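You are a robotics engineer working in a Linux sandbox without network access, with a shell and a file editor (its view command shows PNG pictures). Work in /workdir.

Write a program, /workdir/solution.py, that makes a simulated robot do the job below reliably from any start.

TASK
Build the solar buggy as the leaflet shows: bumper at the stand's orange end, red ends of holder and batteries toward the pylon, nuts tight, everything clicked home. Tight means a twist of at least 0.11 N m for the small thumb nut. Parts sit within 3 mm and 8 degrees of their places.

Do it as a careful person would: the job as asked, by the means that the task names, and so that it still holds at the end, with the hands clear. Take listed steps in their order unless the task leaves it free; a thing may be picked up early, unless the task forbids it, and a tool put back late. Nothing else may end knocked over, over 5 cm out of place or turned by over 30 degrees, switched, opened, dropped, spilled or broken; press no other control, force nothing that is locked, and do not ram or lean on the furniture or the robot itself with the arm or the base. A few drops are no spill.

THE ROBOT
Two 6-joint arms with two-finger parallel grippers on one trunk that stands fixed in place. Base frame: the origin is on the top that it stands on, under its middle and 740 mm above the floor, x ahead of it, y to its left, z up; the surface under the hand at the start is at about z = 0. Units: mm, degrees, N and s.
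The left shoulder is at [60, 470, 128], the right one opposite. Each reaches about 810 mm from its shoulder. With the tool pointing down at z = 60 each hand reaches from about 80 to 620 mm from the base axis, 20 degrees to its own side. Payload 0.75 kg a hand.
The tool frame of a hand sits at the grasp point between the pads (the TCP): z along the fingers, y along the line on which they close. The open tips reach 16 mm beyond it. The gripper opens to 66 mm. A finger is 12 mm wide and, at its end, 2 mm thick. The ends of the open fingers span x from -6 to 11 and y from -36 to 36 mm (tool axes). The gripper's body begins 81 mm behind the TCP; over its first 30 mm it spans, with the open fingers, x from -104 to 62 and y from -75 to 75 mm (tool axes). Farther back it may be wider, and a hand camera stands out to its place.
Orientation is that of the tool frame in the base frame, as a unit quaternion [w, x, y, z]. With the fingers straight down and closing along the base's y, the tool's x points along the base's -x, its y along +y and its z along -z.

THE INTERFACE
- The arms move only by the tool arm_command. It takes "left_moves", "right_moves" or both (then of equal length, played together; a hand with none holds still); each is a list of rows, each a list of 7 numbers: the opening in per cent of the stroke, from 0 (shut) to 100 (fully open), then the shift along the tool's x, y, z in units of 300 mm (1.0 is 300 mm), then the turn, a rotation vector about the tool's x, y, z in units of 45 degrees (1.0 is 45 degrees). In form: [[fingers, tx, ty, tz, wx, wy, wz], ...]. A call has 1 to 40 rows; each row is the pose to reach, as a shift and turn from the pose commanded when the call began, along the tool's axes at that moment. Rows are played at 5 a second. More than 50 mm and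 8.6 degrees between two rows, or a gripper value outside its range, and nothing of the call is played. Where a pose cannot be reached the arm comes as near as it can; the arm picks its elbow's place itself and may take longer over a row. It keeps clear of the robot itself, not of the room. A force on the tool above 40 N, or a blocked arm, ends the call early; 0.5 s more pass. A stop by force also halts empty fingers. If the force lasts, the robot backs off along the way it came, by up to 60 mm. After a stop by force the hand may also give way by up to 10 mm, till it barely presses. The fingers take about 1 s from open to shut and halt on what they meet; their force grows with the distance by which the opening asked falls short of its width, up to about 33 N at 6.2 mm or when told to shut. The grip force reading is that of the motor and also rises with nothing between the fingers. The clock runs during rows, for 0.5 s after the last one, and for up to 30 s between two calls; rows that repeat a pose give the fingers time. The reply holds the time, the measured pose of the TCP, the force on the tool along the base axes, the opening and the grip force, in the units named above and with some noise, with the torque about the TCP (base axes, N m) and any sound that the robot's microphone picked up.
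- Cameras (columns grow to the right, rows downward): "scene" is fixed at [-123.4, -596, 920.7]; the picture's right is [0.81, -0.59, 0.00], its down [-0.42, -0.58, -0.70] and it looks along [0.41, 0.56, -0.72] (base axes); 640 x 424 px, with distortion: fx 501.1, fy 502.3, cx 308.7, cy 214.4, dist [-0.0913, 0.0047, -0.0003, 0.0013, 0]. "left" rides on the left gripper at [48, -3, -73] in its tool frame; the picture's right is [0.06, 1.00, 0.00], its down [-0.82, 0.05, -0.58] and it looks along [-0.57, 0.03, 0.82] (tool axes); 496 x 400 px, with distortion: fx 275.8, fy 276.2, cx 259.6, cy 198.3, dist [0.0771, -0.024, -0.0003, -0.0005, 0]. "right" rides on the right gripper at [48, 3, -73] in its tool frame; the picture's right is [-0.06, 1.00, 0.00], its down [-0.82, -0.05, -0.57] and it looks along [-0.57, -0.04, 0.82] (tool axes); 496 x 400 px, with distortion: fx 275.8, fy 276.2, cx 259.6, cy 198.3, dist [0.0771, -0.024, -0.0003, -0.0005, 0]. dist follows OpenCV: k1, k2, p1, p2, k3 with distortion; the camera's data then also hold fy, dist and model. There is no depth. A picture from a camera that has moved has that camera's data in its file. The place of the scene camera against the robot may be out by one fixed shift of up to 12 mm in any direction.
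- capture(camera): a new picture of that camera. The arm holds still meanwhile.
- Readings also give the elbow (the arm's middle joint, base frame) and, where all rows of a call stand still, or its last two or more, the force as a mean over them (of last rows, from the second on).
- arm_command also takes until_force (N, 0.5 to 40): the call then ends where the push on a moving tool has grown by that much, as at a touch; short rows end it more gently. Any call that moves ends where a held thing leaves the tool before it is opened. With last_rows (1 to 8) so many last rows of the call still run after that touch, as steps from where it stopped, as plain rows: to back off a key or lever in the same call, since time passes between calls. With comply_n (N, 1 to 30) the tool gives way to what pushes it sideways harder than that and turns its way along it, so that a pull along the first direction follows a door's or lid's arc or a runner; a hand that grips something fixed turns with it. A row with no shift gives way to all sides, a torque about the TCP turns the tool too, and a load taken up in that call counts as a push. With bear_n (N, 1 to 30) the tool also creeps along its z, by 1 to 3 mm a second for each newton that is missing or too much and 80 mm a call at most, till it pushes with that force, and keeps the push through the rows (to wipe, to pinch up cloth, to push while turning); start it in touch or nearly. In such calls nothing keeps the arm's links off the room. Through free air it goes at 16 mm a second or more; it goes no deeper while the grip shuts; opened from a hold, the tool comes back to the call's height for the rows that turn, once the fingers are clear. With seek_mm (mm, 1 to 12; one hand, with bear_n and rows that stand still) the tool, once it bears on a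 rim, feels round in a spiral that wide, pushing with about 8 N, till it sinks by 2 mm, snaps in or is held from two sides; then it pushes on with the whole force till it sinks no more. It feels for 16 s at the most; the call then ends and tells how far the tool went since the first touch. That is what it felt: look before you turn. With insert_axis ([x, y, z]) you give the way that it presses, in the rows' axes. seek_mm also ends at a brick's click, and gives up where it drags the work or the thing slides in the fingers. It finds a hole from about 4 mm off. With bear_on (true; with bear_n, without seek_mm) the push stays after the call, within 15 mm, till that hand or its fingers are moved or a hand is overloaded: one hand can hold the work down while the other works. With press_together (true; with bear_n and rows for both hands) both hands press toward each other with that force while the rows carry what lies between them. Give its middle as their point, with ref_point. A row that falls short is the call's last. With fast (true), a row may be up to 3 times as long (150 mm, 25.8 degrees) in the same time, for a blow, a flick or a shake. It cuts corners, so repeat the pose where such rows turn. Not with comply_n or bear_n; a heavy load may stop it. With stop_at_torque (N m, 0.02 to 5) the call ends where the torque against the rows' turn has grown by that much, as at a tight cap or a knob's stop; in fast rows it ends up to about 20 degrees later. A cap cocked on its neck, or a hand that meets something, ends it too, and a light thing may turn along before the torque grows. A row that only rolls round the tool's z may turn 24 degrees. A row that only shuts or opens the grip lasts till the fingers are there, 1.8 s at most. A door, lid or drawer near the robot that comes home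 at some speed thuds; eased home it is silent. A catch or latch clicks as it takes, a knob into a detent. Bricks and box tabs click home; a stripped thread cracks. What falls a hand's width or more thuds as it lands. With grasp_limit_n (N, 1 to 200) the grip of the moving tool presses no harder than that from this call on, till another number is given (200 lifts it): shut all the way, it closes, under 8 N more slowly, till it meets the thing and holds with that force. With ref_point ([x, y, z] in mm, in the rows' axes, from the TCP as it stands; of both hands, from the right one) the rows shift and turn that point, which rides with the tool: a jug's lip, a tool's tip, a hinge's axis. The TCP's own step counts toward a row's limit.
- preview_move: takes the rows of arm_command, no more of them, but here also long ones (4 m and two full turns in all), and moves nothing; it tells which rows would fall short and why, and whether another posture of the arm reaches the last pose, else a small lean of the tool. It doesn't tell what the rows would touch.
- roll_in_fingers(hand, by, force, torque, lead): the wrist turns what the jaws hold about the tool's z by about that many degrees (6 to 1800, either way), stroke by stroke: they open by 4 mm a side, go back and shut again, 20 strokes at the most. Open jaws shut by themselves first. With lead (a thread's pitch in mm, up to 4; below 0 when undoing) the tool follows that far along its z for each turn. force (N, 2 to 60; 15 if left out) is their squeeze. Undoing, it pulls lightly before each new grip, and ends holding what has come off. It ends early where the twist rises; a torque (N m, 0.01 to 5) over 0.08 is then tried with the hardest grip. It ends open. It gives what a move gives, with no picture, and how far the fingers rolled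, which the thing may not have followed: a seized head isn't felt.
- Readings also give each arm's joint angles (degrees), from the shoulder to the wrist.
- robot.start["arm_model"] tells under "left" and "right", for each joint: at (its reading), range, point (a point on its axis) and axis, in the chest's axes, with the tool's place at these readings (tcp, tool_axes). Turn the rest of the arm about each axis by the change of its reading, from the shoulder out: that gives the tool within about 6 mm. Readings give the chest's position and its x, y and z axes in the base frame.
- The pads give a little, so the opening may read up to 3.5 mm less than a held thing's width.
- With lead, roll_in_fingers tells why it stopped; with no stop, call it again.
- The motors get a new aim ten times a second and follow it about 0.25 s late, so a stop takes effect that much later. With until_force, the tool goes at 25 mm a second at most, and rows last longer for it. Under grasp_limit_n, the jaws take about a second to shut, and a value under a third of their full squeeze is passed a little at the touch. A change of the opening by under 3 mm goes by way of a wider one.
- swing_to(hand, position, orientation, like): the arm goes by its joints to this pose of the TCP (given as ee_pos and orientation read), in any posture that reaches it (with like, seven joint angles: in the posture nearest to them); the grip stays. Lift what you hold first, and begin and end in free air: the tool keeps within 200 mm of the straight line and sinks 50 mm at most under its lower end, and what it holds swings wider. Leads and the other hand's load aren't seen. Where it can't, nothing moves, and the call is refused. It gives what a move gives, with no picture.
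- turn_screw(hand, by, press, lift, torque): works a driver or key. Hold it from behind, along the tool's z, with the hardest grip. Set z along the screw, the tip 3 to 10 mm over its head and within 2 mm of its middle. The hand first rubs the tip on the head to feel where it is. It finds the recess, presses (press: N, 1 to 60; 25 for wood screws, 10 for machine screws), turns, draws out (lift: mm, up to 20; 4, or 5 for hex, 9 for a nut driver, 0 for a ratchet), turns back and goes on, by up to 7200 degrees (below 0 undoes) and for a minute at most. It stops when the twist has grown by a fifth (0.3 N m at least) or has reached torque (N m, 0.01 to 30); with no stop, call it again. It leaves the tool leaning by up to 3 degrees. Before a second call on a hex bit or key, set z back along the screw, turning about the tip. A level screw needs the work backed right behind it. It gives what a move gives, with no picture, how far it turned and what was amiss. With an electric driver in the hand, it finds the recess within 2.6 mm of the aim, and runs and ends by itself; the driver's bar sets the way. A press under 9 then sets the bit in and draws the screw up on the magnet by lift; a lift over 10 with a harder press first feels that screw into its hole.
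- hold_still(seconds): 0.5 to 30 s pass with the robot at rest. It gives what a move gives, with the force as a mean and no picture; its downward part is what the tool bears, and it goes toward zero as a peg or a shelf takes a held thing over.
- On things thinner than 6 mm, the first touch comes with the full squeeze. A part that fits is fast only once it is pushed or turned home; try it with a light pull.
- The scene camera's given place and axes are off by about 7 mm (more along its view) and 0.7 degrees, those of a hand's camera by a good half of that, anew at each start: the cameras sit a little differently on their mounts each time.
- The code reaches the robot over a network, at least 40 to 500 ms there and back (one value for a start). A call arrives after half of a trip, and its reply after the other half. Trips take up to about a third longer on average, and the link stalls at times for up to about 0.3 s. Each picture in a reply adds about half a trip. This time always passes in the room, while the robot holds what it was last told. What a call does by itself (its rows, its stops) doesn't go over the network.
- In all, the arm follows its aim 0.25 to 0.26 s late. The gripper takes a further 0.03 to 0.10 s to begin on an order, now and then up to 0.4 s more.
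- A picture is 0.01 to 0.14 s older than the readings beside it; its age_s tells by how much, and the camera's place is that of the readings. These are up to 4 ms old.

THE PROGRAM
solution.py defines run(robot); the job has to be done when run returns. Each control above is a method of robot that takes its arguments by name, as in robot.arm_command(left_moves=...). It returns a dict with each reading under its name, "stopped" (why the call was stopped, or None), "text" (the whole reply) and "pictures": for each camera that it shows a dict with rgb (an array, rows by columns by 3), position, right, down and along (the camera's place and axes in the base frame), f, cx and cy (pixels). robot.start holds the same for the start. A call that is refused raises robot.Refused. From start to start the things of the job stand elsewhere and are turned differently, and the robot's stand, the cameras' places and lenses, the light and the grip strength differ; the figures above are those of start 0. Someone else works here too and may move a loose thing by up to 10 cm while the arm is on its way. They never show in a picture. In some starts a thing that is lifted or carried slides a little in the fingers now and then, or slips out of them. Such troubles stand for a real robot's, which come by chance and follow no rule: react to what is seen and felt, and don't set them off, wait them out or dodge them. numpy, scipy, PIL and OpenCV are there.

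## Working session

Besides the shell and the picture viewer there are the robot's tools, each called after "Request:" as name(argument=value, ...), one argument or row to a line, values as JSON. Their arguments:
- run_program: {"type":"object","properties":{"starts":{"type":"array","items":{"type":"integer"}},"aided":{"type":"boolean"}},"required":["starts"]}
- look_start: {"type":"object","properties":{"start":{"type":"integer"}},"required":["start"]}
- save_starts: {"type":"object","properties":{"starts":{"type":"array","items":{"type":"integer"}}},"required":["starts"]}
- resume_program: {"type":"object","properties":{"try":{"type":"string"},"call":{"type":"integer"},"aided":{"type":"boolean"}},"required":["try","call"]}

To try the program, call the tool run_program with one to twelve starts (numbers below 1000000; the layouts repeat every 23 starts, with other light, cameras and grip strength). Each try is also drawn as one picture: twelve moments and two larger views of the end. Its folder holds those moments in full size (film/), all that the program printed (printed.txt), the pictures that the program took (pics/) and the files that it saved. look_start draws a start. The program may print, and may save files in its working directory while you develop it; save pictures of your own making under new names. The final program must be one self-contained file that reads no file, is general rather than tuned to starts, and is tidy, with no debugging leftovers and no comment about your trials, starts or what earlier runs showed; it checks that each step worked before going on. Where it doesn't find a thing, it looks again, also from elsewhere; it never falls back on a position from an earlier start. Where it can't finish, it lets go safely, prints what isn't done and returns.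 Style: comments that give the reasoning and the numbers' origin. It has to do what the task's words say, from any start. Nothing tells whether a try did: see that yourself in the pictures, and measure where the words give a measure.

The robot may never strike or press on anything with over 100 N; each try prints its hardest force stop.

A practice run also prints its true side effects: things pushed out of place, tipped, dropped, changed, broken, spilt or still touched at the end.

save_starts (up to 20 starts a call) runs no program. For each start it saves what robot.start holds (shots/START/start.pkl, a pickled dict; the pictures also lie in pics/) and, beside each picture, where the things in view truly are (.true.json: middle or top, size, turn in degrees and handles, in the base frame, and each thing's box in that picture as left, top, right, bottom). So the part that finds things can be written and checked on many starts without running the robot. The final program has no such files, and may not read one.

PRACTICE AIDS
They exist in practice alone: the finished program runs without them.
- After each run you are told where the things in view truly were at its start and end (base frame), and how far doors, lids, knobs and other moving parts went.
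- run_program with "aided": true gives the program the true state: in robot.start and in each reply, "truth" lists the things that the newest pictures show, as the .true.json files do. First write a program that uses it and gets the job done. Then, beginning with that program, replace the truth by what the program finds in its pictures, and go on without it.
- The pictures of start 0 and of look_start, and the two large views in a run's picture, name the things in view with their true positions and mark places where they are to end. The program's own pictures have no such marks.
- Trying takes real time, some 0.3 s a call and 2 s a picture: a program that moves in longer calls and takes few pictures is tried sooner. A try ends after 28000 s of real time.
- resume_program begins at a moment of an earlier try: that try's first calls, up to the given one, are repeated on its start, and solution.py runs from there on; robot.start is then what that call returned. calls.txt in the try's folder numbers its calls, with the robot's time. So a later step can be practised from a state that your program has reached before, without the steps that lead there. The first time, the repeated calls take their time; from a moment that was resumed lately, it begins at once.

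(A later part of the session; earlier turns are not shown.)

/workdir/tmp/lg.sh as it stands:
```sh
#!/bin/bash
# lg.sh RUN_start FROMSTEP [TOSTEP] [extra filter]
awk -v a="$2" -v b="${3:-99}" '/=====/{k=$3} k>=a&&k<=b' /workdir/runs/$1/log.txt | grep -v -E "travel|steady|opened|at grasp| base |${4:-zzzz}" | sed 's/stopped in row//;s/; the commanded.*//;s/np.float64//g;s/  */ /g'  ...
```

```bash
cd /workdir; for s in 4 11 14 35 25; do ls -la runs/029_start$s | tail -n +4 | awk '{printf "%s:%s ",$9,$5}'; ls runs/029_start$s/pics | wc -l; cat runs/029_start$s/printed.txt | tail -n 3; done; W=200 tmp/lg.sh 029_start1 18 | tail -n 32; W=150 tmp/lg.sh 029_start10 5 7 | head -n 90
```

```text
.link:4096 log.txt:0 pics:4096 printed.txt:0 raw.txt:25637 solution.py:139918 50
.link:4096 log.txt:0 pics:4096 printed.txt:0 raw.txt:25600 solution.py:139918 50
.link:4096 log.txt:0 pics:4096 printed.txt:0 raw.txt:25692 solution.py:139918 50
.link:4096 log.txt:0 pics:4096 printed.txt:0 raw.txt:25602 solution.py:139918 50
.link:4096 log.txt:0 pics:4096 printed.txt:0 raw.txt:25617 solution.py:139918 50
831 plan propeller right 0.00 12.25 [ 400.15 -339.59] [170. -20.] 33 33 [0. 0.] [ 1.69 -3.18 24.4 ]
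834 hover 0.76 0.74 229 [-0.16 0.04 0.58]
836 hover 0.69 0.68 325 [0.7 0.23 0.68]
842 shut 19.70 21 [-1.3 0.63 1.34]
844 in hand [0.67 0.68 0.68 0.67 0.43] 234 [-0.54 0.07 0.27] [-0.21 0.54 -3.68]
844 carry [44. 44. 44. 44. 44. 44. 45.]
848 put down [ 0.29 0.46 -0.36]
851 plan propeller left seat 2.49 [170.05 -19.4 ] [336.66 77.28] 33 33 [10. 85.] [-2.84 5.34 23.56]
854 hover 0.74 0.69 276 [ 0.16 0.51 -0.1 ]
856 hover 0.66 0.61 335 [ 0.09 -0.22 -0.3 ]
865 shut 19.70 21 [ 1.89 -1.31 0.79]
867 in hand [0.66 0.68 0.68 0.52 0.67] 194 [ 0.78 0.03 -0.03] [-1.34 2.15 -3.62]
867 carry [ 45. 59. 69. 71. 67. 76. 111.]
872 off [ 1.17 9.58 -0.31] [-0.08 -0.24 -0.29]
876 off [-0.57 10.76 0.12] [0.05 0.2 0. ]
877 in [2.56 3.99 0.77] [-6.4 13.3 4.6] 19.70 
878 moved [5.62 3.42 1.05] [-8.1 18.9 5.1] 
879 pressed [ 5.13 3.67 -1.32] [-4.1 18.8 4.9] 19.70 
882 Traceback (most recent call last):
 File "solution.py", line 2578, in run
 b.perform(step);save(len(b.built))
 ~~~~~~~~~^^^^^^
 File "solution.py", line 2481, in perform
 presses, troubled = presses + 1 if self.advance(step, presses < 2) else 0, False
 ~~~~~~~~~~~~^^^^^^^^^^^^^^^^^^^
 File "solution.py", line 2466, in advance
 thing, move = self.plan(step)
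 ~~~~~~~~~^^^^^^
 File "solution.py", line 2184, in plan
 raise Lost("there is no way to bring the %s to its place" % step.kind.name)
<run_path>.Lost: there is no way to bring the propeller to its place

198 ===== 5 bumper t 418 real 1070
198 plan bumper left 0.00 25.58 [266.52 255.52] [130. 60.] 66.00 66.00 [0. 0.] [-3.6 0. 19. ]
200 hover 0.91 0.81 91 [ 0.54 -1.65 -0.24]
202 hover 0.91 0.79 122 [ 0.05 0.03 -0.15]
205 shut 55.20 56 [ 0.46 -0.09 0.69]
207 in hand [0.9 0.91 0.91 0.91 0.91] 89 [-0.23 0.02 0.38] [-0.41 -0.79 -0.24]
207 carry [39. 39. 39. 39. 39. 39. 41.]
211 put down [-1.81 -0.24 -1.72]
214 plan bumper right seat 14.56 [130.78 58.1 ] [288.35 -64.12] 66.00 59.80 [20. 20.] [-10.17 0. 20.92]
217 hover 0.92 0.89 60 [0.27 2.43 1.17]
219 hover 0.94 0.91 84 [-0.25 0.15 1.19]
223 shut 55.20 56 [ 1.03 -0.74 1.8 ]
225 in hand [0.85 0.85 0.85 0.86 0.5 ] 64 [ 0.86 0. -0.3 ] [-0.24 -0.5 -0.31]
225 carry [39. 39. 39. 58. 83. 83. 82.]
231 off [ 0.29 0.2 13.44] [0.05 0.18 0. ]
232 in [-0.46 -0.62 3.49] [-1.3 -2. 1.8] 55.20 
233 moved [-0.28 -0.19 1.67] [0.2 0.6 6.1] 
234 ! snap 
234 pressed [-0.41 -0.44 0.77] [ 1.2 -0.7 20. ] 55.20 snap
238 ===== 6 switch t 507 real 1156
238 plan switch right seat 2.34 [ 417. -381.82] [285.98 -16.89] 34 34 [0. 0.] [ 3.6 0. 24.5]
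242 hover 0.89 0.76 62 [-1. 0.74 0.21]
244 hover 0.87 0.73 62 [0.07 0.29 0.05]
251 shut 20.80 22 [-0.46 0.98 0.92]
253 in hand [0.84 0.84 0.84 0.53 0.62] 62 [-0.09 -0.01 -0.03] [-0.15 -0.55 0.21]
253 carry [ 44. 44. 44. 44. 44. 73. 111.]
262 off [-0.36 0.04 8.99] [-0.03 0.19 -0.08]
263 in [-0.13 0.57 0.78] [1.9 0.4 4.3] 20.80 
264 ! snap 
264 pressed [0.28 0.07 0.15] [ 0.7 -0.8 20.7] 20.80 snap
268 ===== 7 holder t 578 real 1217
268 plan holder left seat 1.72 [393.37 249.77] [286.28 46.32] 27 27 [0. 0.] [-13.9 0. 19.5]
271 hover 0.75 0.61 228 [-0.01 -0.23 0.84]
273 hover 0.76 0.66 220 [ 0.31 -0.03 1.04]
277 shut 14.00 15 [-0.97 -0.54 0.18]
279 in hand [0.79 0.79 0.79 0.34 0.44] 187 [-0.35 0.03 0.16] [ 0.06 -0.25 -0.06]
279 carry [ 41. 46. 46. 46. 40. 54. 106.]
280 ! snap 
288 off [ 0.32 -0.58 13.49] [-0.18 -0.48 0.05]
289 in [ 0.65 -2.51 12.93] [ 0.7 2. 23.1] 14.20 
290 sought [ 0.09 -0.29 13.84] [-5.6 6.4 5.5] 14.20 
299 off [ 0.63 1.3 13.35] [-0.15 -0.17 -0.18]
306 off [-0.41 0.2 13.37] [-0.12 -0.04 0.03]
307 in [ 0.73 -2.53 12.91] [-0.5 4.4 26.7] 14.20 
308 sought [ 3.2 -2.54 14.06] [-6.7 8.8 8.9] 14.20 
317 off [ 0.07 0.7 13.5 ] [-0.08 -0.14 0.18]
324 off [ 0.65 -0.66 13.23] [-0.17 -0.19 -0.47]
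329 off [-0.07 0.34 13.27] [-0.12 -0.03 -0.32]
330 in [ 0.68 -2.6 12.93] [ 0.3 3.5 33.4] 14.20 
331 sought [ 1.55 -1.59 14.4 ] [-7.1 7.4 5.3] 14.20 
340 off [ 0.9 0.42 13.48] [ 0. -0.16 0.02]
347 off [-0.24 -0.07 13.32] [-0.13 -0.08 0.07]
348 in [ 1.08 -3.12 12.77] [ 1.1 1.9 29. ] 14.20 
349 sought [ 3.93 -0.34 13.85] [-5.9 6. 4.5] 14.20 
350 TROUBLE the holder won't go into its place [286.53 63.33 64.29]
357 put down [ 3.15 -4.8 -13.79]
360 plan holder left seat 1.71 [129.89 73.55] [286.28 46.32] 27 27 [0. 0.] [-13.9 0. 19.5]
362 hover 0.34 0.29 231 [2.24 1.85 0.82]
362 TROUBLE the holder isn't where it was [116.77 67.3 74.87]
372 candidate [34.89 33.55 18. ] [((0.18), 144, (22.0), (27.0), (15.0))]
372 candidate [34.89 33.55 18. ] [((0.2), 131, (24.0), (21.0), (16.0))]
372 candidate [34.89 33.55 18. ] [((0.2), 118, (26.0), (25.0), (21.0))]
372 candidate [34.89 33.55 18. ] [((0.24), 122, (33.0), (22.0), (15.0))]
372 candidate [34.89 33.55 18. ] [((0.25), 142, (22.0), (30.0), (13.0))]
372 candidate [149.89 88.55 13. ] [((0.34), 164, (134.0), (80.0), (3.0)), ((0.35), 180, (132.0), (80.0), (9.0))]
372 candidate [149.89 88.55 13. ] [((0.24), 156, (133.0), (76.0), (20.0))]
372 candidate [149.89 88.55 13. ] [((0.27), 138, (133.0), (81.0), (7.0))]
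372 candidate [149.89 88.55 13. ] [((0.3), 170, (132.0), (81.0), (5.0)), ((0.33), 180, (132.0), (80.0), (9.0))]
372 candidate [149.89 88.55 13. ] [((0.23), 7, (129.0), (78.0), (10.0)), ((0.3), 0, (126.0), (76.0), (9.0))]
372 candidate [-10.11 -26.45 33. ] [((0.15), 139, (-18.0), (-39.0), (31.0))]
372 candidate [-10.11 -26.45 33. ] [((0.28), 122, (-22.0), (-37.0), (36.0))]
372 candidate [-10.11 -26.45 33. ] [((0.08), 97, (-20.0), (-36.0), (35.0))]
372 candidate [-10.11 -26.45 33. ] [((0.1), 124, (-20.0), (-40.0), (27.0))]
372 candidate [-10.11 -26.45 33. ] [((0.11), 113, (-20.0), (-43.0), (32.0))]
372 candidate [-25.11 38.55 23. ] [((0.09), 175, (-1.0), (30.0), (6.0)), ((0.1), 180, (-1.0), (30.0), (9.0))]
372 candidate [-25.11 38.55 23. ] [((0.09), 101, (-1.0), (33.0), (28.0))]
372 candidate [-25.11 38.55 23. ] [((0.11), 131, (-1.0), (31.0), (19.0))]
372 candidate [-25.11 38.55 23. ] [((0.08), 111, (8.0), (33.0), (24.0))]
372 candidate [-25.11 38.55 23. ] [((0.07), 130, (-2.0), (29.0), (25.0))]
372 candidate [104.89 48.55 13. ] [((0.16), 112, (132.0), (72.0), (14.0))]
372 candidate [104.89 48.55 13. ] [((0.15), 103, (131.0), (77.0), (16.0))]
372 candidate [104.89 48.55 13. ] [((0.14), 104, (134.0), (75.0), (21.0))]
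372 candidate [104.89 48.55 13. ] [((0.14), 77, (127.0), (70.0), (6.0))]
372 candidate [104.89 48.55 13. ] [((0.1), 109, (133.0), (69.0), (13.0))]
372 candidate [-25.11 -81.45 13. ] [((0.07), 135, (-30.0), (-54.0), (21.0))]
372 candidate [-25.11 -81.45 13. ] [((0.07), 127, (-34.0), (-53.0), (21.0))]
372 candidate [-25.11 -81.45 13. ] [((0.05), 154, (-34.0), (-57.0), (20.0))]
417 candidate [630. 300. 27.] [((0.16), 163, (654.0), (302.0), (18.0))]
417 candidate [630. 300. 27.] [((0.14), 133, (642.0), (294.0), (25.0))]
417 candidate [630. 300. 27.] [((0.14), 126, (645.0), (297.0), (24.0))]
```

```bash
cd /workdir; free -m; nproc; ls -la runs/029_start4/.link; cd tmp; cat z1.py; export OMP_NUM_THREADS=1; python3 z1.py 029_start10 271 279 282 288 299 362
```

```text
               total        used        free      shared  buff/cache   available
Mem:            3984         296        3768          13          87        3688
Swap:              0           0           0
2
total 416
drwxr-xr-x 2 agent agent 4096 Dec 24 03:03 .
drwxr-xr-x 4 agent agent 4096 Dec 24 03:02 ..
-rw-r--r-- 1 agent agent 3017 Jan  1  1970 answer0
-rw-r--r-- 1 agent agent 1669 Jan  1  1970 answer1
-rw-r--r-- 1 agent agent   86 Jan  1  1970 answer10
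-rw-r--r-- 1 agent agent 1791 Jan  1  1970 answer11
-rw-r--r-- 1 agent agent   86 Jan  1  1970 answer12
-rw-r--r-- 1 agent agent 1779 Jan  1  1970 answer13
-rw-r--r-- 1 agent agent   86 Jan  1  1970 answer14
-rw-r--r-- 1 agent agent 1781 Jan  1  1970 answer15
-rw-r--r-- 1 agent agent   86 Jan  1  1970 answer16
-rw-r--r-- 1 agent agent 1793 Jan  1  1970 answer17
-rw-r--r-- 1 agent agent   86 Jan  1  1970 answer18
-rw-r--r-- 1 agent agent 1793 Jan  1  1970 answer19
-rw-r--r-- 1 agent agent 1799 Jan  1  1970 answer2
-rw-r--r-- 1 agent agent   86 Jan  1  1970 answer20
-rw-r--r-- 1 agent agent 1787 Jan  1  1970 answer21
-rw-r--r-- 1 agent agent   86 Jan  1  1970 answer22
-rw-r--r-- 1 agent agent 1777 Jan  1  1970 answer23
-rw-r--r-- 1 agent agent   86 Jan  1  1970 answer24
-rw-r--r-- 1 agent agent 1791 Jan  1  1970 answer25
-rw-r--r-- 1 agent agent   86 Jan  1  1970 answer26
-rw-r--r-- 1 agent agent 1785 Jan  1  1970 answer27
-rw-r--r-- 1 agent agent 1807 Jan  1  1970 answer28
-rw-r--r-- 1 agent agent   88 Jan  1  1970 answer29
-rw-r--r-- 1 agent agent 1675 Jan  1  1970 answer3
-rw-r--r-- 1 agent agent 1795 Jan  1  1970 answer30
-rw-r--r-- 1 agent agent   88 Jan  1  1970 answer31
-rw-r--r-- 1 agent agent 1793 Jan  1  1970 answer32
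-rw-r--r-- 1 agent agent   88 Jan  1  1970 answer33
-rw-r--r-- 1 agent agent 1797 Jan  1  1970 answer34
-rw-r--r-- 1 agent agent   88 Jan  1  1970 answer35
-rw-r--r-- 1 agent agent 1789 Jan  1  1970 answer36
-rw-r--r-- 1 agent agent   88 Jan  1  1970 answer37
-rw-r--r-- 1 agent agent 1779 Jan  1  1970 answer38
-rw-r--r-- 1 agent agent   88 Jan  1  1970 answer39
-rw-r--r-- 1 agent agent 1799 Jan  1  1970 answer4
-rw-r--r-- 1 agent agent 1817 Jan  1  1970 answer40
-rw-r--r-- 1 agent agent   88 Jan  1  1970 answer41
-rw-r--r-- 1 agent agent 1811 Jan  1  1970 answer42
-rw-r--r-- 1 agent agent   88 Jan  1  1970 answer43
-rw-r--r-- 1 agent agent 1797 Jan  1  1970 answer44
-rw-r--r-- 1 agent agent   88 Jan  1  1970 answer45
-rw-r--r-- 1 agent agent 1805 Jan  1  1970 answer46
-rw-r--r-- 1 agent agent   88 Jan  1  1970 answer47
-rw-r--r-- 1 agent agent 1797 Jan  1  1970 answer48
-rw-r--r-- 1 agent agent   88 Jan  1  1970 answer49
-rw-r--r-- 1 agent agent 1785 Jan  1  1970 answer5
-rw-r--r-- 1 agent agent 1797 Jan  1  1970 answer50
-rw-r--r-- 1 agent agent   86 Jan  1  1970 answer6
-rw-r--r-- 1 agent agent 1799 Jan  1  1970 answer7
-rw-r--r-- 1 agent agent   86 Jan  1  1970 answer8
-rw-r--r-- 1 agent agent 1787 Jan  1  1970 answer9
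-rw-r--r-- 1 agent agent   63 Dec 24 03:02 call1
-rw-r--r-- 1 agent agent   62 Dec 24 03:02 call10
-rw-r--r-- 1 agent agent 1219 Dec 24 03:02 call11
-rw-r--r-- 1 agent agent   62 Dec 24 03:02 call12
-rw-r--r-- 1 agent agent 1191 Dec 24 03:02 call13
-rw-r--r-- 1 agent agent   62 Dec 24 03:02 call14
-rw-r--r-- 1 agent agent 1990 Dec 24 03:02 call15
-rw-r--r-- 1 agent agent   62 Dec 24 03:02 call16
-rw-r--r-- 1 agent agent 3367 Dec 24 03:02 call17
-rw-r--r-- 1 agent agent   62 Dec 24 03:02 call18
-rw-r--r-- 1 agent agent 1193 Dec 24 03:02 call19
-rw-r--r-- 1 agent agent 1630 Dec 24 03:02 call2
-rw-r--r-- 1 agent agent   62 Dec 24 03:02 call20
-rw-r--r-- 1 agent agent 1203 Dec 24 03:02 call21
-rw-r--r-- 1 agent agent   62 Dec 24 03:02 call22
-rw-r--r-- 1 agent agent 1846 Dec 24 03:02 call23
-rw-r--r-- 1 agent agent   62 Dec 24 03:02 call24
-rw-r--r-- 1 agent agent 1561 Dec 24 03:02 call25
-rw-r--r-- 1 agent agent   62 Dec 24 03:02 call26
-rw-r--r-- 1 agent agent 2531 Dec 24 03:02 call27
-rw-r--r-- 1 agent agent  787 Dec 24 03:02 call28
-rw-r--r-- 1 agent agent   63 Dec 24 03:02 call29
-rw-r--r-- 1 agent agent   63 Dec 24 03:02 call3
-rw-r--r-- 1 agent agent 1618 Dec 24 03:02 call30
-rw-r--r-- 1 agent agent   63 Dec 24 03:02 call31
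-rw-r--r-- 1 agent agent 1205 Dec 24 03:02 call32
-rw-r--r-- 1 agent agent   63 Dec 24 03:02 call33
-rw-r--r-- 1 agent agent 1212 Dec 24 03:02 call34
-rw-r--r-- 1 agent agent   63 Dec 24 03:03 call35
-rw-r--r-- 1 agent agent 1193 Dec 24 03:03 call36
-rw-r--r-- 1 agent agent   63 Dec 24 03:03 call37
-rw-r--r-- 1 agent agent 1970 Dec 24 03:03 call38
-rw-r--r-- 1 agent agent   63 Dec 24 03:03 call39
-rw-r--r-- 1 agent agent 1918 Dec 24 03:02 call4
-rw-r--r-- 1 agent agent 3470 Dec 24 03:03 call40
-rw-r--r-- 1 agent agent   63 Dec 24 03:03 call41
-rw-r--r-- 1 agent agent 1183 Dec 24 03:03 call42
-rw-r--r-- 1 agent agent   63 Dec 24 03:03 call43
-rw-r--r-- 1 agent agent 1181 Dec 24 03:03 call44
-rw-r--r-- 1 agent agent   63 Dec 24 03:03 call45
-rw-r--r-- 1 agent agent 1875 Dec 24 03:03 call46
-rw-r--r-- 1 agent agent   63 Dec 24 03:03 call47
-rw-r--r-- 1 agent agent 1549 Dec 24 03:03 call48
-rw-r--r-- 1 agent agent   63 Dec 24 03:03 call49
-rw-r--r-- 1 agent agent  788 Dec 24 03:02 call5
-rw-r--r-- 1 agent agent 2551 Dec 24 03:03 call50
-rw-r--r-- 1 agent agent   62 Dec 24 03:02 call6
-rw-r--r-- 1 agent agent 1483 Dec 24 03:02 call7
-rw-r--r-- 1 agent agent   62 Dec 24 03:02 call8
-rw-r--r-- 1 agent agent 1219 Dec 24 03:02 call9
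-rw-r--r-- 1 agent agent    5 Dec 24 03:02 pid
-rw-r--r-- 1 agent agent    0 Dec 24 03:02 up
from core import *
# z1.py run n1 n2 ... : in-hand fit and base fit overlays
b,R=runrecs(sys.argv[1]);ims=[]
for n in map(int,sys.argv[2:]):
    rs=[r for r in R if r['n']==n];s=rs[0]['shot'];kind=ALLK[rs[0]['kind']];items=[]
    held=[r['held'] for r in rs if 'held' in r];fr=[r['frame'] for r in rs if 'frame' in r]
    hs=[(kind.solid,inverse(s.arm.mount)@held[0])] if held else []
    if held: items.append(hs[0])
    if fr: items.append((assembly(rs[0]['built']),inverse(s.camera())@fr[0],hs))
    for r in rs:
        if 'thing' in r: items.append((kind.solid,inverse(s.camera())@r['thing']))
    ims.append(draw(s.view,items,pad=int(os.environ.get('PAD',35)),size=int(os.environ.get('SZ',420)),text=str(n)))
mont(ims,'m.png',int(os.environ.get('NC',3)))Traceback (most recent call last):
  File "/workdir/tmp/z1.py", line 5, in <module>
    rs=[r for r in R if r['n']==n];s=rs[0]['shot'];kind=ALLK[rs[0]['kind']];items=[]
                                     ~~^^^
IndexError: list index out of range
```

View /workdir/tmp/m.png

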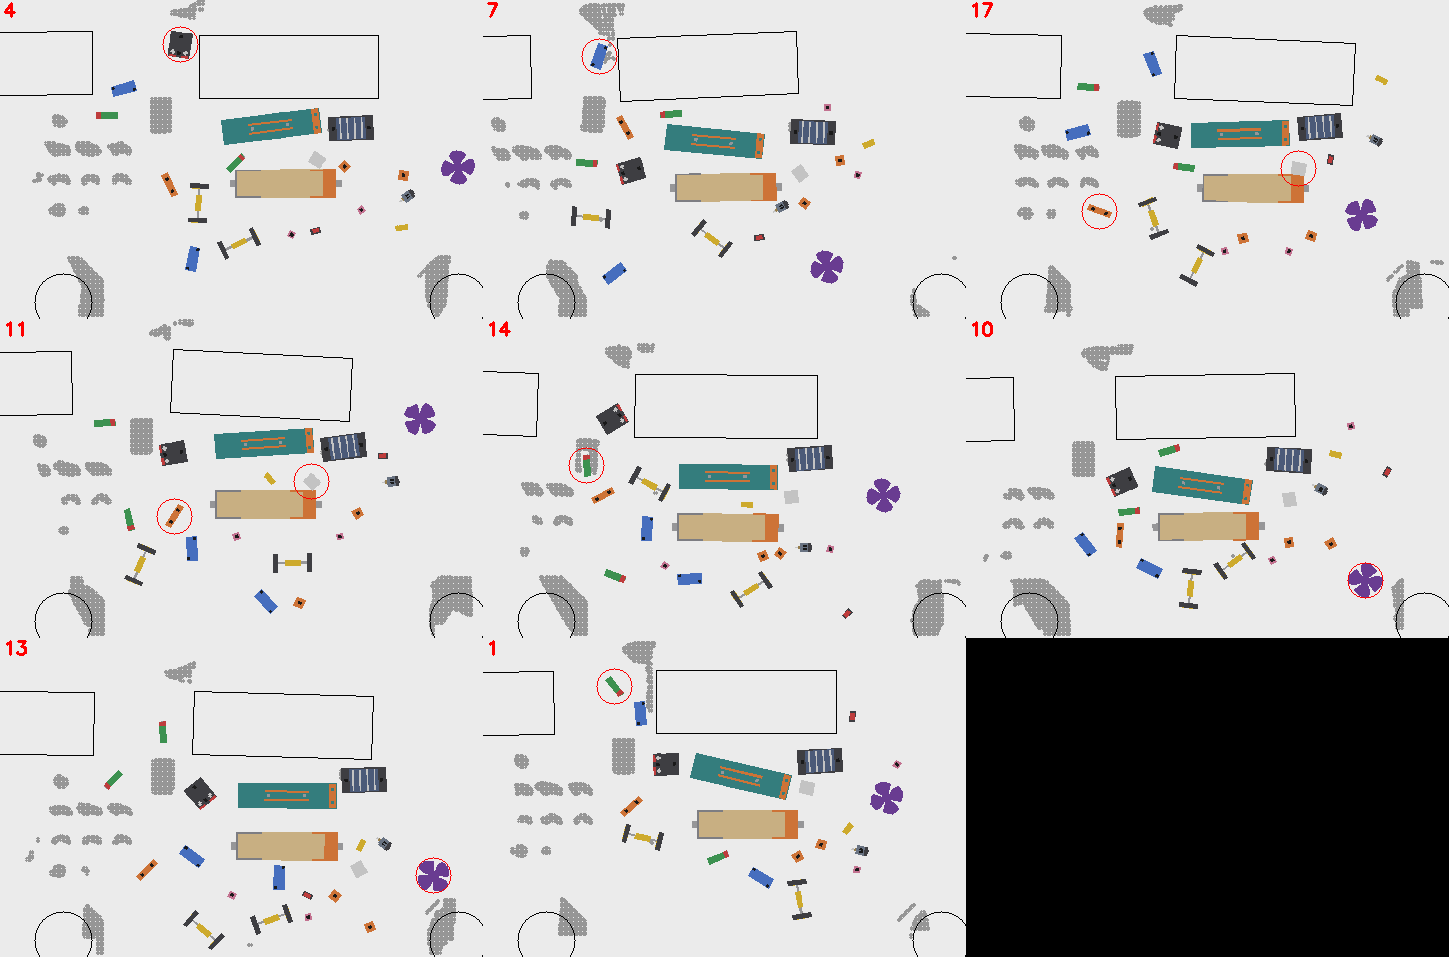

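```bash
cd /workdir; ls; wc -l src/*.py exp/*.py; cat build.py; ls runs | tail -20
```

```text
build.py
exp
pics
runs
shots
solution.py
src
start0
tmp
    95 src/a_geometry.py
   143 src/b_solids.py
   170 src/c_parts.py
   311 src/d_vision.py
   258 src/e_arm.py
   389 src/f_world.py
   150 src/f_zstray.py
   381 src/g_plan.py
   188 src/h_table.py
   403 src/i_build.py
    51 exp/dev.py
    39 exp/flip.py
    22 exp/handshape.py
    25 exp/hyst.py
    32 exp/hyst2.py
    20 exp/nut.py
    28 exp/orbit.py
    22 exp/prop.py
     8 exp/steps.py
    26 exp/stiff.py
    29 exp/survey.py
  2790 total
"""build.py                       -> final solution (dev lines stripped)
build.py exp/x.py [last] [run state]  -> dev solution, optionally resuming from runs/<run>/state_<state>.pkl"""
import glob,sys,re,pickle,zlib,base64
src=''.join(open(f).read() for f in sorted(glob.glob('src/[a-y]_*.py')))
if len(sys.argv)==1:
    src=open('src/_head.py').read()+src+open('src/z_run.py').read()
    src=''.join(l for l in src.splitlines(True) if not l.rstrip().endswith('# dev'))
else:
    state=None
    if len(sys.argv)>3:
        raw=open(glob.glob(f'runs/{sys.argv[3]}*')[0]+f'/state_{sys.argv[4]}.pkl','rb').read();state=base64.b64encode(zlib.compress(raw));print('resume call',pickle.loads(raw)['n'])
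    src+=f'\nSTATE={state!r}\nLAST={int(sys.argv[2]) if len(sys.argv)>2 else 99}\n'+open('exp/dev.py').read()+open(sys.argv[1]).read()
open('solution.py','w').write(src);compile(src,'s','exec')
024_start3
025_start3
026_start16
026_start42
026_start8
026_start9
027_start3
028_start9
029_start1
029_start10
029_start11
029_start13
029_start14
029_start17
029_start25
029_start28
029_start35
029_start4
029_start42
029_start7
```

```bash
cd /workdir; cat src/i_build.py
```

```text
# ------------------------------------------------------------------ building

BARE_STAND = Kind("stand", moved(STAND.pieces, shift(z=-STAND_TOP)), "wood orange", 360, raised=STAND_TOP)
PADS = shift(PAD_X, 0, 12)  # where the fingers touch a part
PITCH = 0.8  # of the posts' M5 thread
CLICK_FORCE = 14.0  # N: the catches take 6 to 14
TWIST = 0.16  # N m: the 0.11 asked for, with room for the error of the torque reading
STROKE_END = 140.0  # the wrist rolls from minus this to plus this, well within its range


def press_direction(out):
    """A level push on the propeller's shaft would tip the buggy, so it is aimed down toward the bumper."""
    return unit(out + 0.3 * UP)


class Load:
    """A part in the fingers: its pose in the tool frame, and that pose's covariance."""

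    def __init__(self, arm, grasp, t):
        self.arm, self.grasp, self.kind, self.pose = arm, grasp, grasp.kind, t
        self.outline = surface_points(*zip(self.kind.solid.low, self.kind.solid.high), 15)
        self.covariance = self.spread([0.8, 0.5, 0.8], [0.7, 1.5, 0.7])
        self.mask = self.edges = None

    def points(self):
        return apply(self.pose, self.outline)

    def spread(self, mm, degrees):
        """Covariance from standard deviations at the pads, along the tool's axes."""
        pinched = carry_twist(inverse(PADS) @ self.pose)
        return pinched @ spread(mm, degrees) @ pinched.T

    def is_held(self):
        return self.grasp.width - 5 < self.arm.gap < self.grasp.width + 3

    def check(self):
        if not self.is_held():
            raise Trouble("the %s has left the fingers" % self.kind.name)

    def has_slid(self, view):
        """The camera rides on the hand, so a part that sits firm keeps its edges on the same rows."""
        self.check()
        edges = view.level_edges()
        match = {rows: np.corrcoef(self.edges, np.roll(edges, -rows, 0)[self.mask])[0, 1] for rows in range(-12, 13)}
        return match[0] < max(0.2, 0.5 * max(match.values()))

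    def measure(self, shot, others, plain=False):
        """Sees how the part sits in the fingers. plain: only the table is behind it, so all its edges can be trusted."""
        self.check()
        if self.mask is not None and not self.has_slid(shot.view):
            return note("steady", shot=shot, held=self.pose)  # dev
            return
        to_camera, scene = inverse(self.arm.mount), shot.scene(others)
        # A part slides mostly along the fingers, or swings between the pads. The fewer its edges, the more likely a chance fit.
        tries = [(0, self.covariance, 3, 0.05)] * (self.mask is None)
        tries += [(0, self.covariance + self.spread([1.2, 0.3, 3], [0.7, 3, 0.7]), 14, 0.025)]
        tries += [(swing, self.spread([3, 0.5, 3], [1.5, 8, 1.5]), 14, 0) for swing in (0, -14, 14) if plain]
        fits = []
        for swing, covariance, reach, favour in tries:
            guess = to_camera @ PADS @ spin("y", swing) @ inverse(PADS) @ self.pose
            found = fit(shot.view, self.kind.solid, guess, covariance, reach, scene)
            fits.append((found.quality + favour * (1 + 40 / (found.runs + 5)), found, covariance))
        _, found, covariance = max(fits, key=lambda entry: entry[0])
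        seen = self.arm.mount @ found.pose
        change = twist_between(PADS, seen @ inverse(self.pose) @ PADS)  # dev
        note("in hand" if self.mask is None else "SLID", np.array([f[1].quality for f in fits]), found.runs, change[:3], change[3:] / DEG, shot=shot, held=seen)  # dev
        self.pose, self.covariance = seen, np.linalg.inv(np.linalg.inv(covariance) + found.information / 2)
        self.mask = shot.covered([Thing(self.kind, shot.tool() @ seen)]) & (cv2.erode(shot.view.free, np.ones((9, 1))) > 0)
        self.edges = shot.view.level_edges()[self.mask]


class Builder(Table):
    def __init__(self, robot):
        super().__init__(robot)
        self.built, self.load, self.last_seen = [], None, None

    def frame(self):
        return self.buggy.pose if self.buggy else self.stand.pose @ shift(z=STAND_TOP)

    def planner(self, step, *without, pressing=False):
        return Planner(self.arms, step, self.frame(), self.room(*without), pressing)

    def plan(self, step):
        """The next move, and the thing that it is made with: a part for this step, or one that is in its way."""
        def best(things, moves):
            move = cheapest_move(moves)
            return move and (things[moves.index(move)], move)
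        parts = [thing for thing in self.loose if thing.kind is step.kind]
        found = best(parts, [self.planner(step, thing).onward(thing.pose) for thing in parts])
        places = [apply(self.frame() @ step.seat, step.kind.solid.middle), parts[0].centre()]
        for other in sorted(self.loose, key=lambda thing: np.linalg.norm(places - thing.centre(), axis=1).min())[:5]:
            if not found and other not in parts and self.planner(step, parts[0], other).onward(parts[0].pose):
                own_step = next(later for later in STEPS if later.kind is other.kind)
                found = best([other], [self.planner(own_step, other).stopover(other.pose, other.kind.rests[0])])
        found = found or best(parts, [self.planner(step, thing).drag(thing.pose) for thing in parts])
        if not found:
            raise Lost("there is no way to bring the %s to its place" % step.kind.name)
        note("plan", found[0].kind.name, found[1].start.arm.name, getattr(found[1].goal, "tilt", found[1].goal), found[1].cost, found[0].pose[:2, 3], found[1].end.part[:2, 3], found[1].start.opening, found[1].end.opening, np.degrees(np.arccos(-np.array([(s.part @ s.grasp.pose)[2, 2] for s in found[1][1:3]]))).round(), found[1].start.grasp.pose[:3, 3])  # dev
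        return found

    def take_up(self, thing):
        """From here on the part counts as missing until it is built in or laid down."""
        self.loose.remove(thing)
        self.last_seen = thing.centre()

    def confirm(self, shot, thing):
        """Checks a part that is about to be touched; gives its pose as this arm sees it."""
        found = shot.sight(thing, self.things(), 2, 3)
        seen = shot.camera() @ found.pose
        note("hover", found.quality, found.likeness, found.runs, (seen - thing.pose)[:3, 3], shot=shot, thing=thing.pose)  # dev
        if found.quality < (0.53 if thing.rest else 0.45):
            raise Trouble("the %s isn't where it was" % thing.kind.name)
        thing.pose = laid_down(thing, seen).pose
        return pose(seen[:3, 3], thing.pose[:3, :3])

    def reach_for(self, thing, start):
        """Brings the hand to just before a part. Gives the part's pose as this arm sees it."""
        arm, hold = start.arm, start.grasp.pose
        self.use(arm)
        arm.opening = start.opening
        self.travel(arm, start.part @ hold @ shift(z=-HOVER))
        self.take_up(thing)
        arm.line(self.confirm(self.look(arm), thing) @ hold @ shift(z=-22), 10)
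        part = self.confirm(self.look(arm), thing)
        arm.settle(part @ hold @ shift(z=-16), (part @ hold)[:3, 2], within=0.6)
        return part

    def drag(self, thing, start, end):
        """Slides a part along the table under the fingertips. It may turn on the way, so it is looked for afterward."""
        arm, way = start.arm, pose(end.part[:3, 3] - start.part[:3, 3])
        touch = shift(z=-1) @ self.reach_for(thing, start) @ start.grasp.pose
        arm.opening = start.grasp.width
        arm.line(touch, 3, touching=True)
        bend = arm.bend(-5 * UP)
        arm.play([q + bend for q in [arm.q] * 3 + arm.straight(arm.q, way @ touch, 5)], touching=True)
        note("dragged", arm.tool()[:3, 3] - (way @ touch)[:3, 3], arm.force)  # dev
        self.last_seen = apply(way, thing.centre())
        self.let_go(arm.opening)

    def pick(self, thing, start):
        arm, grasp = start.arm, start.grasp
        part = self.reach_for(thing, start)
        target = part @ grasp.pose
        arm.line(target, 4)
        if thing.kind is PROPELLER and thing.pose[2, 2] > 0:  # only 2 mm of the hub's wall rise above the blades, so the tips rest on these
            arm.line(target @ shift(z=2), 2, touching=True)
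        note("at grasp", twist_between(target, arm.tool())[:3])  # dev
        arm.grip(0, grasp_limit_n=200)
        held = inverse(arm.tool()) @ part
        note("shut", arm.gap, grasp.width, twist_between(target, arm.tool())[:3])  # dev
        self.load = Load(arm, grasp, shift(y=-apply(held, grasp.pinch.frame[:3, 3])[1]) @ held)
        if not self.load.is_held():
            raise Trouble("the fingers missed the %s" % thing.kind.name)
        arm.line(shift(z=CARRY_HEIGHT + 5) @ arm.tool(), 10)
        self.load.measure(self.look(arm, grasp.width), self.things(), plain=True)

    def put_down(self, end, rest):
        load, arm = self.load, self.load.arm
        self.carry(arm, shift(z=CARRY_HEIGHT + 2) @ end.part @ inverse(load.pose), load.points())
        load.measure(self.look(arm, load.grasp.width), self.things(), plain=True)
        target = end.part @ inverse(load.pose)
        arm.line(shift(z=5) @ target, 8)
        arm.line(shift(z=-1) @ target, 2, touching=True)
        note("put down", twist_between(target, arm.tool())[:3])  # dev
        thing = laid_down(Thing(load.kind, end.part, rest), arm.tool() @ load.pose)
        self.last_seen = thing.centre()
        if rest.stable:
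            self.loose.append(thing)
        self.let_go(end.opening)

    def let_go(self, opening):
        arm, self.load = self.busy, None
        arm.relax()
        was = arm.tool()
        arm.grip(opening)
        note("opened", twist_between(was, arm.tool())[:3], arm.gap)  # dev
        arm.line(was @ shift(z=-HOVER), 10)

    def frame_in(self, shot, *extra):
        """The chassis's pose as this arm sees it, or, before it is on the stand, the place for it."""
        base = self.buggy or Thing(BARE_STAND, self.frame())
        others = [*extra] + self.things(None if self.buggy else self.stand)
        found = shot.sight(base, others, 1.5, 0.7)
        if found.quality < 0.5:
            found = max(found, shot.sight(base, others, 4, 2), key=lambda f: f.quality)
        frame = shot.camera() @ found.pose
        change = twist_between(base.pose, frame)  # dev
        note("base", found.quality, found.runs, change[:3], change[3:] / DEG, shot=shot, frame=frame)  # dev
        if found.quality < 0.42:
            raise Trouble("the %s can't be made out" % base.kind.name)
        return frame

    def aim(self, seat, shot):
        """The tool's pose for a seated part, from one picture of both the part and what it goes onto."""
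        held = Thing(self.load.kind, shot.tool() @ self.load.pose)
        return self.frame_in(shot, held) @ seat @ inverse(self.load.pose)

    def line_up(self, step, seat, out):
        """Brings the part to just before its seat's mouth. Gives the tool's pose for a seated part, or None if it slid."""
        load, arm = self.load, self.load.arm
        above = arm.tool()
        if step.kind is CHASSIS:  # it hides the stand, so the look is taken from beside it
            arm.line(pose(-50 * np.sign(self.frame()[0, 1]) * self.frame()[:3, 1]) @ above)
        shot = self.look(arm, load.grasp.width)
        load.measure(shot, self.things())
        target = self.aim(seat, shot)
        if step.kind is CHASSIS:
            arm.line(above)
        for _ in range(3):
            arm.settle(pose((step.lead_in + 4) * out) @ target, -out)
            shot = self.look(arm, load.grasp.width)
            if load.has_slid(shot.view):
                return note("slid near the seat", shot=shot, held=load.pose)  # dev
                return None
            if step.kind is not CHASSIS:
                target = self.aim(seat, shot)
            off = arm.tool()[:3, 3] - target[:3, 3]
            note("off", off, twist_between(target, arm.tool())[3:] / DEG, shot=shot, held=load.pose)  # dev
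            if np.linalg.norm(np.cross(off, out)) < 0.7 and np.linalg.norm(twist_between(target, arm.tool())[3:]) < 2 * DEG:
                break
        return target

    def insert(self, step, target, out):
        """Pushes the held part toward its seat, and gives how far from it the hand has stopped (0 at a click)."""
        arm = self.load.arm
        arm.sounds = ""

        def short():
            return 0.0 if "snap" in arm.sounds else (arm.tool()[:3, 3] - target[:3, 3]) @ out
        arm.line(pose(max(step.lead_in - 6, -1.0) * out) @ target, 2, touching=True)
        note("in", arm.tool()[:3, 3] - target[:3, 3], arm.force, arm.gap, arm.sounds)  # dev
        if not step.has_entered(short()):
            arm.seek(14, -out, 3)
            note("sought", arm.tool()[:3, 3] - target[:3, 3], arm.force, arm.gap, arm.sounds)  # dev
        if step.has_entered(short()) and short() > step.depth + 1:
            arm.line(pose((step.depth - 1 - short()) * out) @ arm.tool(), 3, touching=True)
            note("moved", arm.tool()[:3, 3] - target[:3, 3], arm.force, arm.sounds)  # dev
        if step.has_entered(short()) and step.clicks and "snap" not in arm.sounds:
            arm.push(-CLICK_FORCE * press_direction(out))
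            note("pressed", arm.tool()[:3, 3] - target[:3, 3], arm.force, arm.gap, arm.sounds)  # dev
        return short()

    def screw_down(self, seat, end):
        """Runs a nut down its thread stroke by stroke, and tightens it."""
        arm, hold, left = end.arm, end.grasp.pose, THREAD
        self.load = None
        arm.relax()
        for _ in range(16):
            arm.grip(end.opening)
            arm.roll(-STROKE_END, 23)
            shot = self.look(arm)
            nut = shift(z=max(left, 0)) @ seat
            post = self.frame_in(shot, Thing(NUT, self.frame() @ nut))
            own = shot.sight(Thing(NUT, post @ nut), self.things(), 1.5, 1)  # dev
            note("nut", left, own.quality, (inverse(post @ seat) @ shot.camera() @ own.pose)[:3, 3], arm.tool()[:3, 3] - (post @ seat @ hold)[:3, 3], [(t["centre"], t["yaw"]) for t in SPY.truth if "nut" in t["name"] and t["centre"][2] > 50])  # dev
            post = NUT.nearest_twin(post @ seat, arm.tool() @ inverse(hold))
            arm.settle(shift(z=1.5) @ post @ hold, within=0.5)
            # With a light grip the fingers slip before a fast stroke can strain the thread.
            arm.grip(0, grasp_limit_n=10)
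            stopped = arm.roll(STROKE_END, 15, stop_at_torque=0.07)
            left -= PITCH * (arm.wrist() + STROKE_END) / 360
            note("stroke", stopped, arm.wrist(), arm.gap, arm.tool()[:3, 3] - (post @ hold)[:3, 3])  # dev
            if stopped and arm.wrist() < STROKE_END - 40:
                arm.grip(0, grasp_limit_n=200)
                before = arm.wrist()
                tight = arm.roll(min(before + 100, STROKE_END), 2.6, stop_at_torque=TWIST)
                note("tighten", tight, arm.wrist() - before, arm.force)  # dev
                if tight:
                    return
        raise Lost("a nut turns without getting tight")

    def seat(self, step, end):
        """Takes the held part into its seat's mouth and lets go. Tells whether it is home."""
        load, arm = self.load, self.load.arm
        seat, out = inverse(self.frame()) @ end.part, (self.frame() @ step.seat)[:3, 2]
        ready = pose((step.lead_in + 25) * out) @ end.part
        self.carry(arm, ready @ inverse(load.pose), load.points())
        for _ in range(4):
            target = self.line_up(step, seat, out)
            short = np.inf if target is None else self.insert(step, target, out)
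            if step.has_entered(short):
                break
            arm.line(ready @ inverse(load.pose), 5)
        else:
            raise Trouble("the %s won't go into its place" % step.kind.name)
        if step.kind is NUT:
            self.screw_down(seat, end)
        # A part that has entered is never pulled back: its catch might hold and lift the whole buggy.
        self.let_go(end.opening)
        if step.kind is NUT or "snap" in arm.sounds or not step.clicks and short < 1.3:
            return self.add(step, seat, arm)
        self.loose.append(Thing(step.kind, pose(max(short, 0) * out) @ end.part, None))
        return False

    def in_mouth(self, step, thing):
        """The seat (in the chassis's frame) whose mouth the part stands in, or None."""
        seat = step.kind.nearest_twin(self.frame() @ step.seat, thing.pose)
        out, off = (self.frame() @ step.seat)[:3, 2], thing.centre() - apply(seat, thing.solid.middle)
        if (np.linalg.norm(np.cross(off, out)) < 3.5 and -3 < off @ out < step.lead_in
                and np.linalg.norm(twist_between(seat, thing.pose)[3:]) < 14 * DEG):
            return inverse(self.frame()) @ seat

    def finish(self, step, thing, seat):
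        """Brings a part home that stands in its seat's mouth, with the fingertips. Tells whether it is home."""
        end, out = self.planner(step, thing, pressing=step.kind is not NUT).ending(), (self.frame() @ step.seat)[:3, 2]
        if not end:
            raise Trouble("there is no room to press the %s" % step.kind.name)
        arm, hold = end.arm, inverse(self.frame()) @ end.part @ end.grasp.pose
        self.use(arm)
        arm.opening = end.opening
        high = (thing.centre() - apply(self.frame() @ seat, thing.solid.middle)) @ out
        self.travel(arm, pose((high + 35) * out) @ self.frame() @ hold)
        self.take_up(thing)
        shot = self.look(arm)
        self.confirm(shot, thing)
        target, arm.sounds = self.frame_in(shot, thing) @ hold, ""
        if step.kind is NUT:
            arm.line(pose(THREAD * out) @ target, 6)
            self.screw_down(seat, end)
            self.let_go(end.opening)
            return self.add(step, seat, arm)
        arm.opening = end.grasp.width
        arm.settle(pose((high + 6) * out) @ target, -out)
        arm.line(pose(-1.5 * out) @ target, 2, touching=True)
        for force in (CLICK_FORCE, 2 * CLICK_FORCE) if step.clicks else (7,):
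            if "snap" not in arm.sounds:
                arm.push(-force * press_direction(out))
                note("tips", force, arm.tool()[:3, 3] - target[:3, 3], arm.force, arm.sounds)  # dev
        short = (arm.tool()[:3, 3] - target[:3, 3]) @ out
        arm.relax()
        arm.line(pose(40 * out) @ target, 8)
        arm.grip(STROKE / 2)
        if "snap" in arm.sounds or short < 1.5:
            return self.add(step, seat, arm)
        self.loose.append(Thing(step.kind, pose(short * out) @ self.frame() @ seat, None))
        return False

    def add(self, step, seat, arm=None):
        """Takes a part for built in, and sees where the buggy has come to stand."""
        self.built.append((step, seat))
        pieces = [piece for done, t in self.built for piece in moved(done.kind.pieces, t)]
        self.buggy = Thing(Kind("buggy", pieces, "teal", 360, raised=STAND_TOP), self.frame())
        if arm:
            self.buggy.pose = laid_down(self.buggy, self.frame_in(self.look(arm))).pose
        return True

    def recover(self):
        """After a trouble: backs off, and lays a part that is still held on the table."""
        arm, load = self.busy, self.load
        if load:
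            self.last_seen = apply(arm.tool() @ load.pose, load.kind.solid.middle)
        if load and not load.is_held():
            self.load, load = None, None
        back = shift(z=15) @ arm.tool() if load else arm.tool() @ shift(z=-40)
        if arm.margin(arm.solve(back, arm.q)) > -3:
            arm.line(back, 10)
        if load:
            planner = self.planner(next(step for step in STEPS if step.kind is load.kind))
            held = Stance(arm, Grasp(load.kind, load.grasp.pinch, inverse(load.pose), 0))
            move = next(filter(None, (planner.stopover(None, rest, held) for rest in load.kind.rests)), None)
            if not move:
                raise Lost("there is no place to lay the %s down" % load.kind.name)
            self.put_down(move.end, move.goal)

    def missing(self):
        """The kinds of the parts still to be built in whose places aren't known."""
        needed = collections.Counter(step.kind for step in STEPS[len(self.built):])
        return list((needed - collections.Counter(thing.kind for thing in self.loose)).elements())

    def advance(self, step, may_press):
        """One move toward a step's end. Tells whether it was a press on a part in its seat's mouth."""
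        for kind in self.missing():
            self.search(kind, self.last_seen)
        for thing in self.loose:
            seat = self.in_mouth(step, thing) if thing.kind is step.kind and may_press else None
            if seat is not None:
                self.finish(step, thing, seat)
                return True
        thing, move = self.plan(step)
        if move.goal == "drag":
            self.drag(thing, move.start, move.end)
        else:
            self.pick(thing, move.start)
            self.seat(step, move.end) if move.goal == "seat" else self.put_down(move.end, move.goal)
        return False

    def perform(self, step):
        """Does one step of the leaflet, with fresh attempts where something goes wrong."""
        done, presses, troubled = len(self.built) + 1, 0, False
        for _ in range(12):
            try:
                if troubled:
                    self.recover()
                presses, troubled = presses + 1 if self.advance(step, presses < 2) else 0, False
            except Trouble as trouble:
                print("%s; trying again" % trouble)
                note("TROUBLE", trouble, self.busy.tool()[:3, 3])  # dev
                troubled = True
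            if len(self.built) == done:
                return
        raise Lost("the %s couldn't be fitted" % step.kind.name)
```

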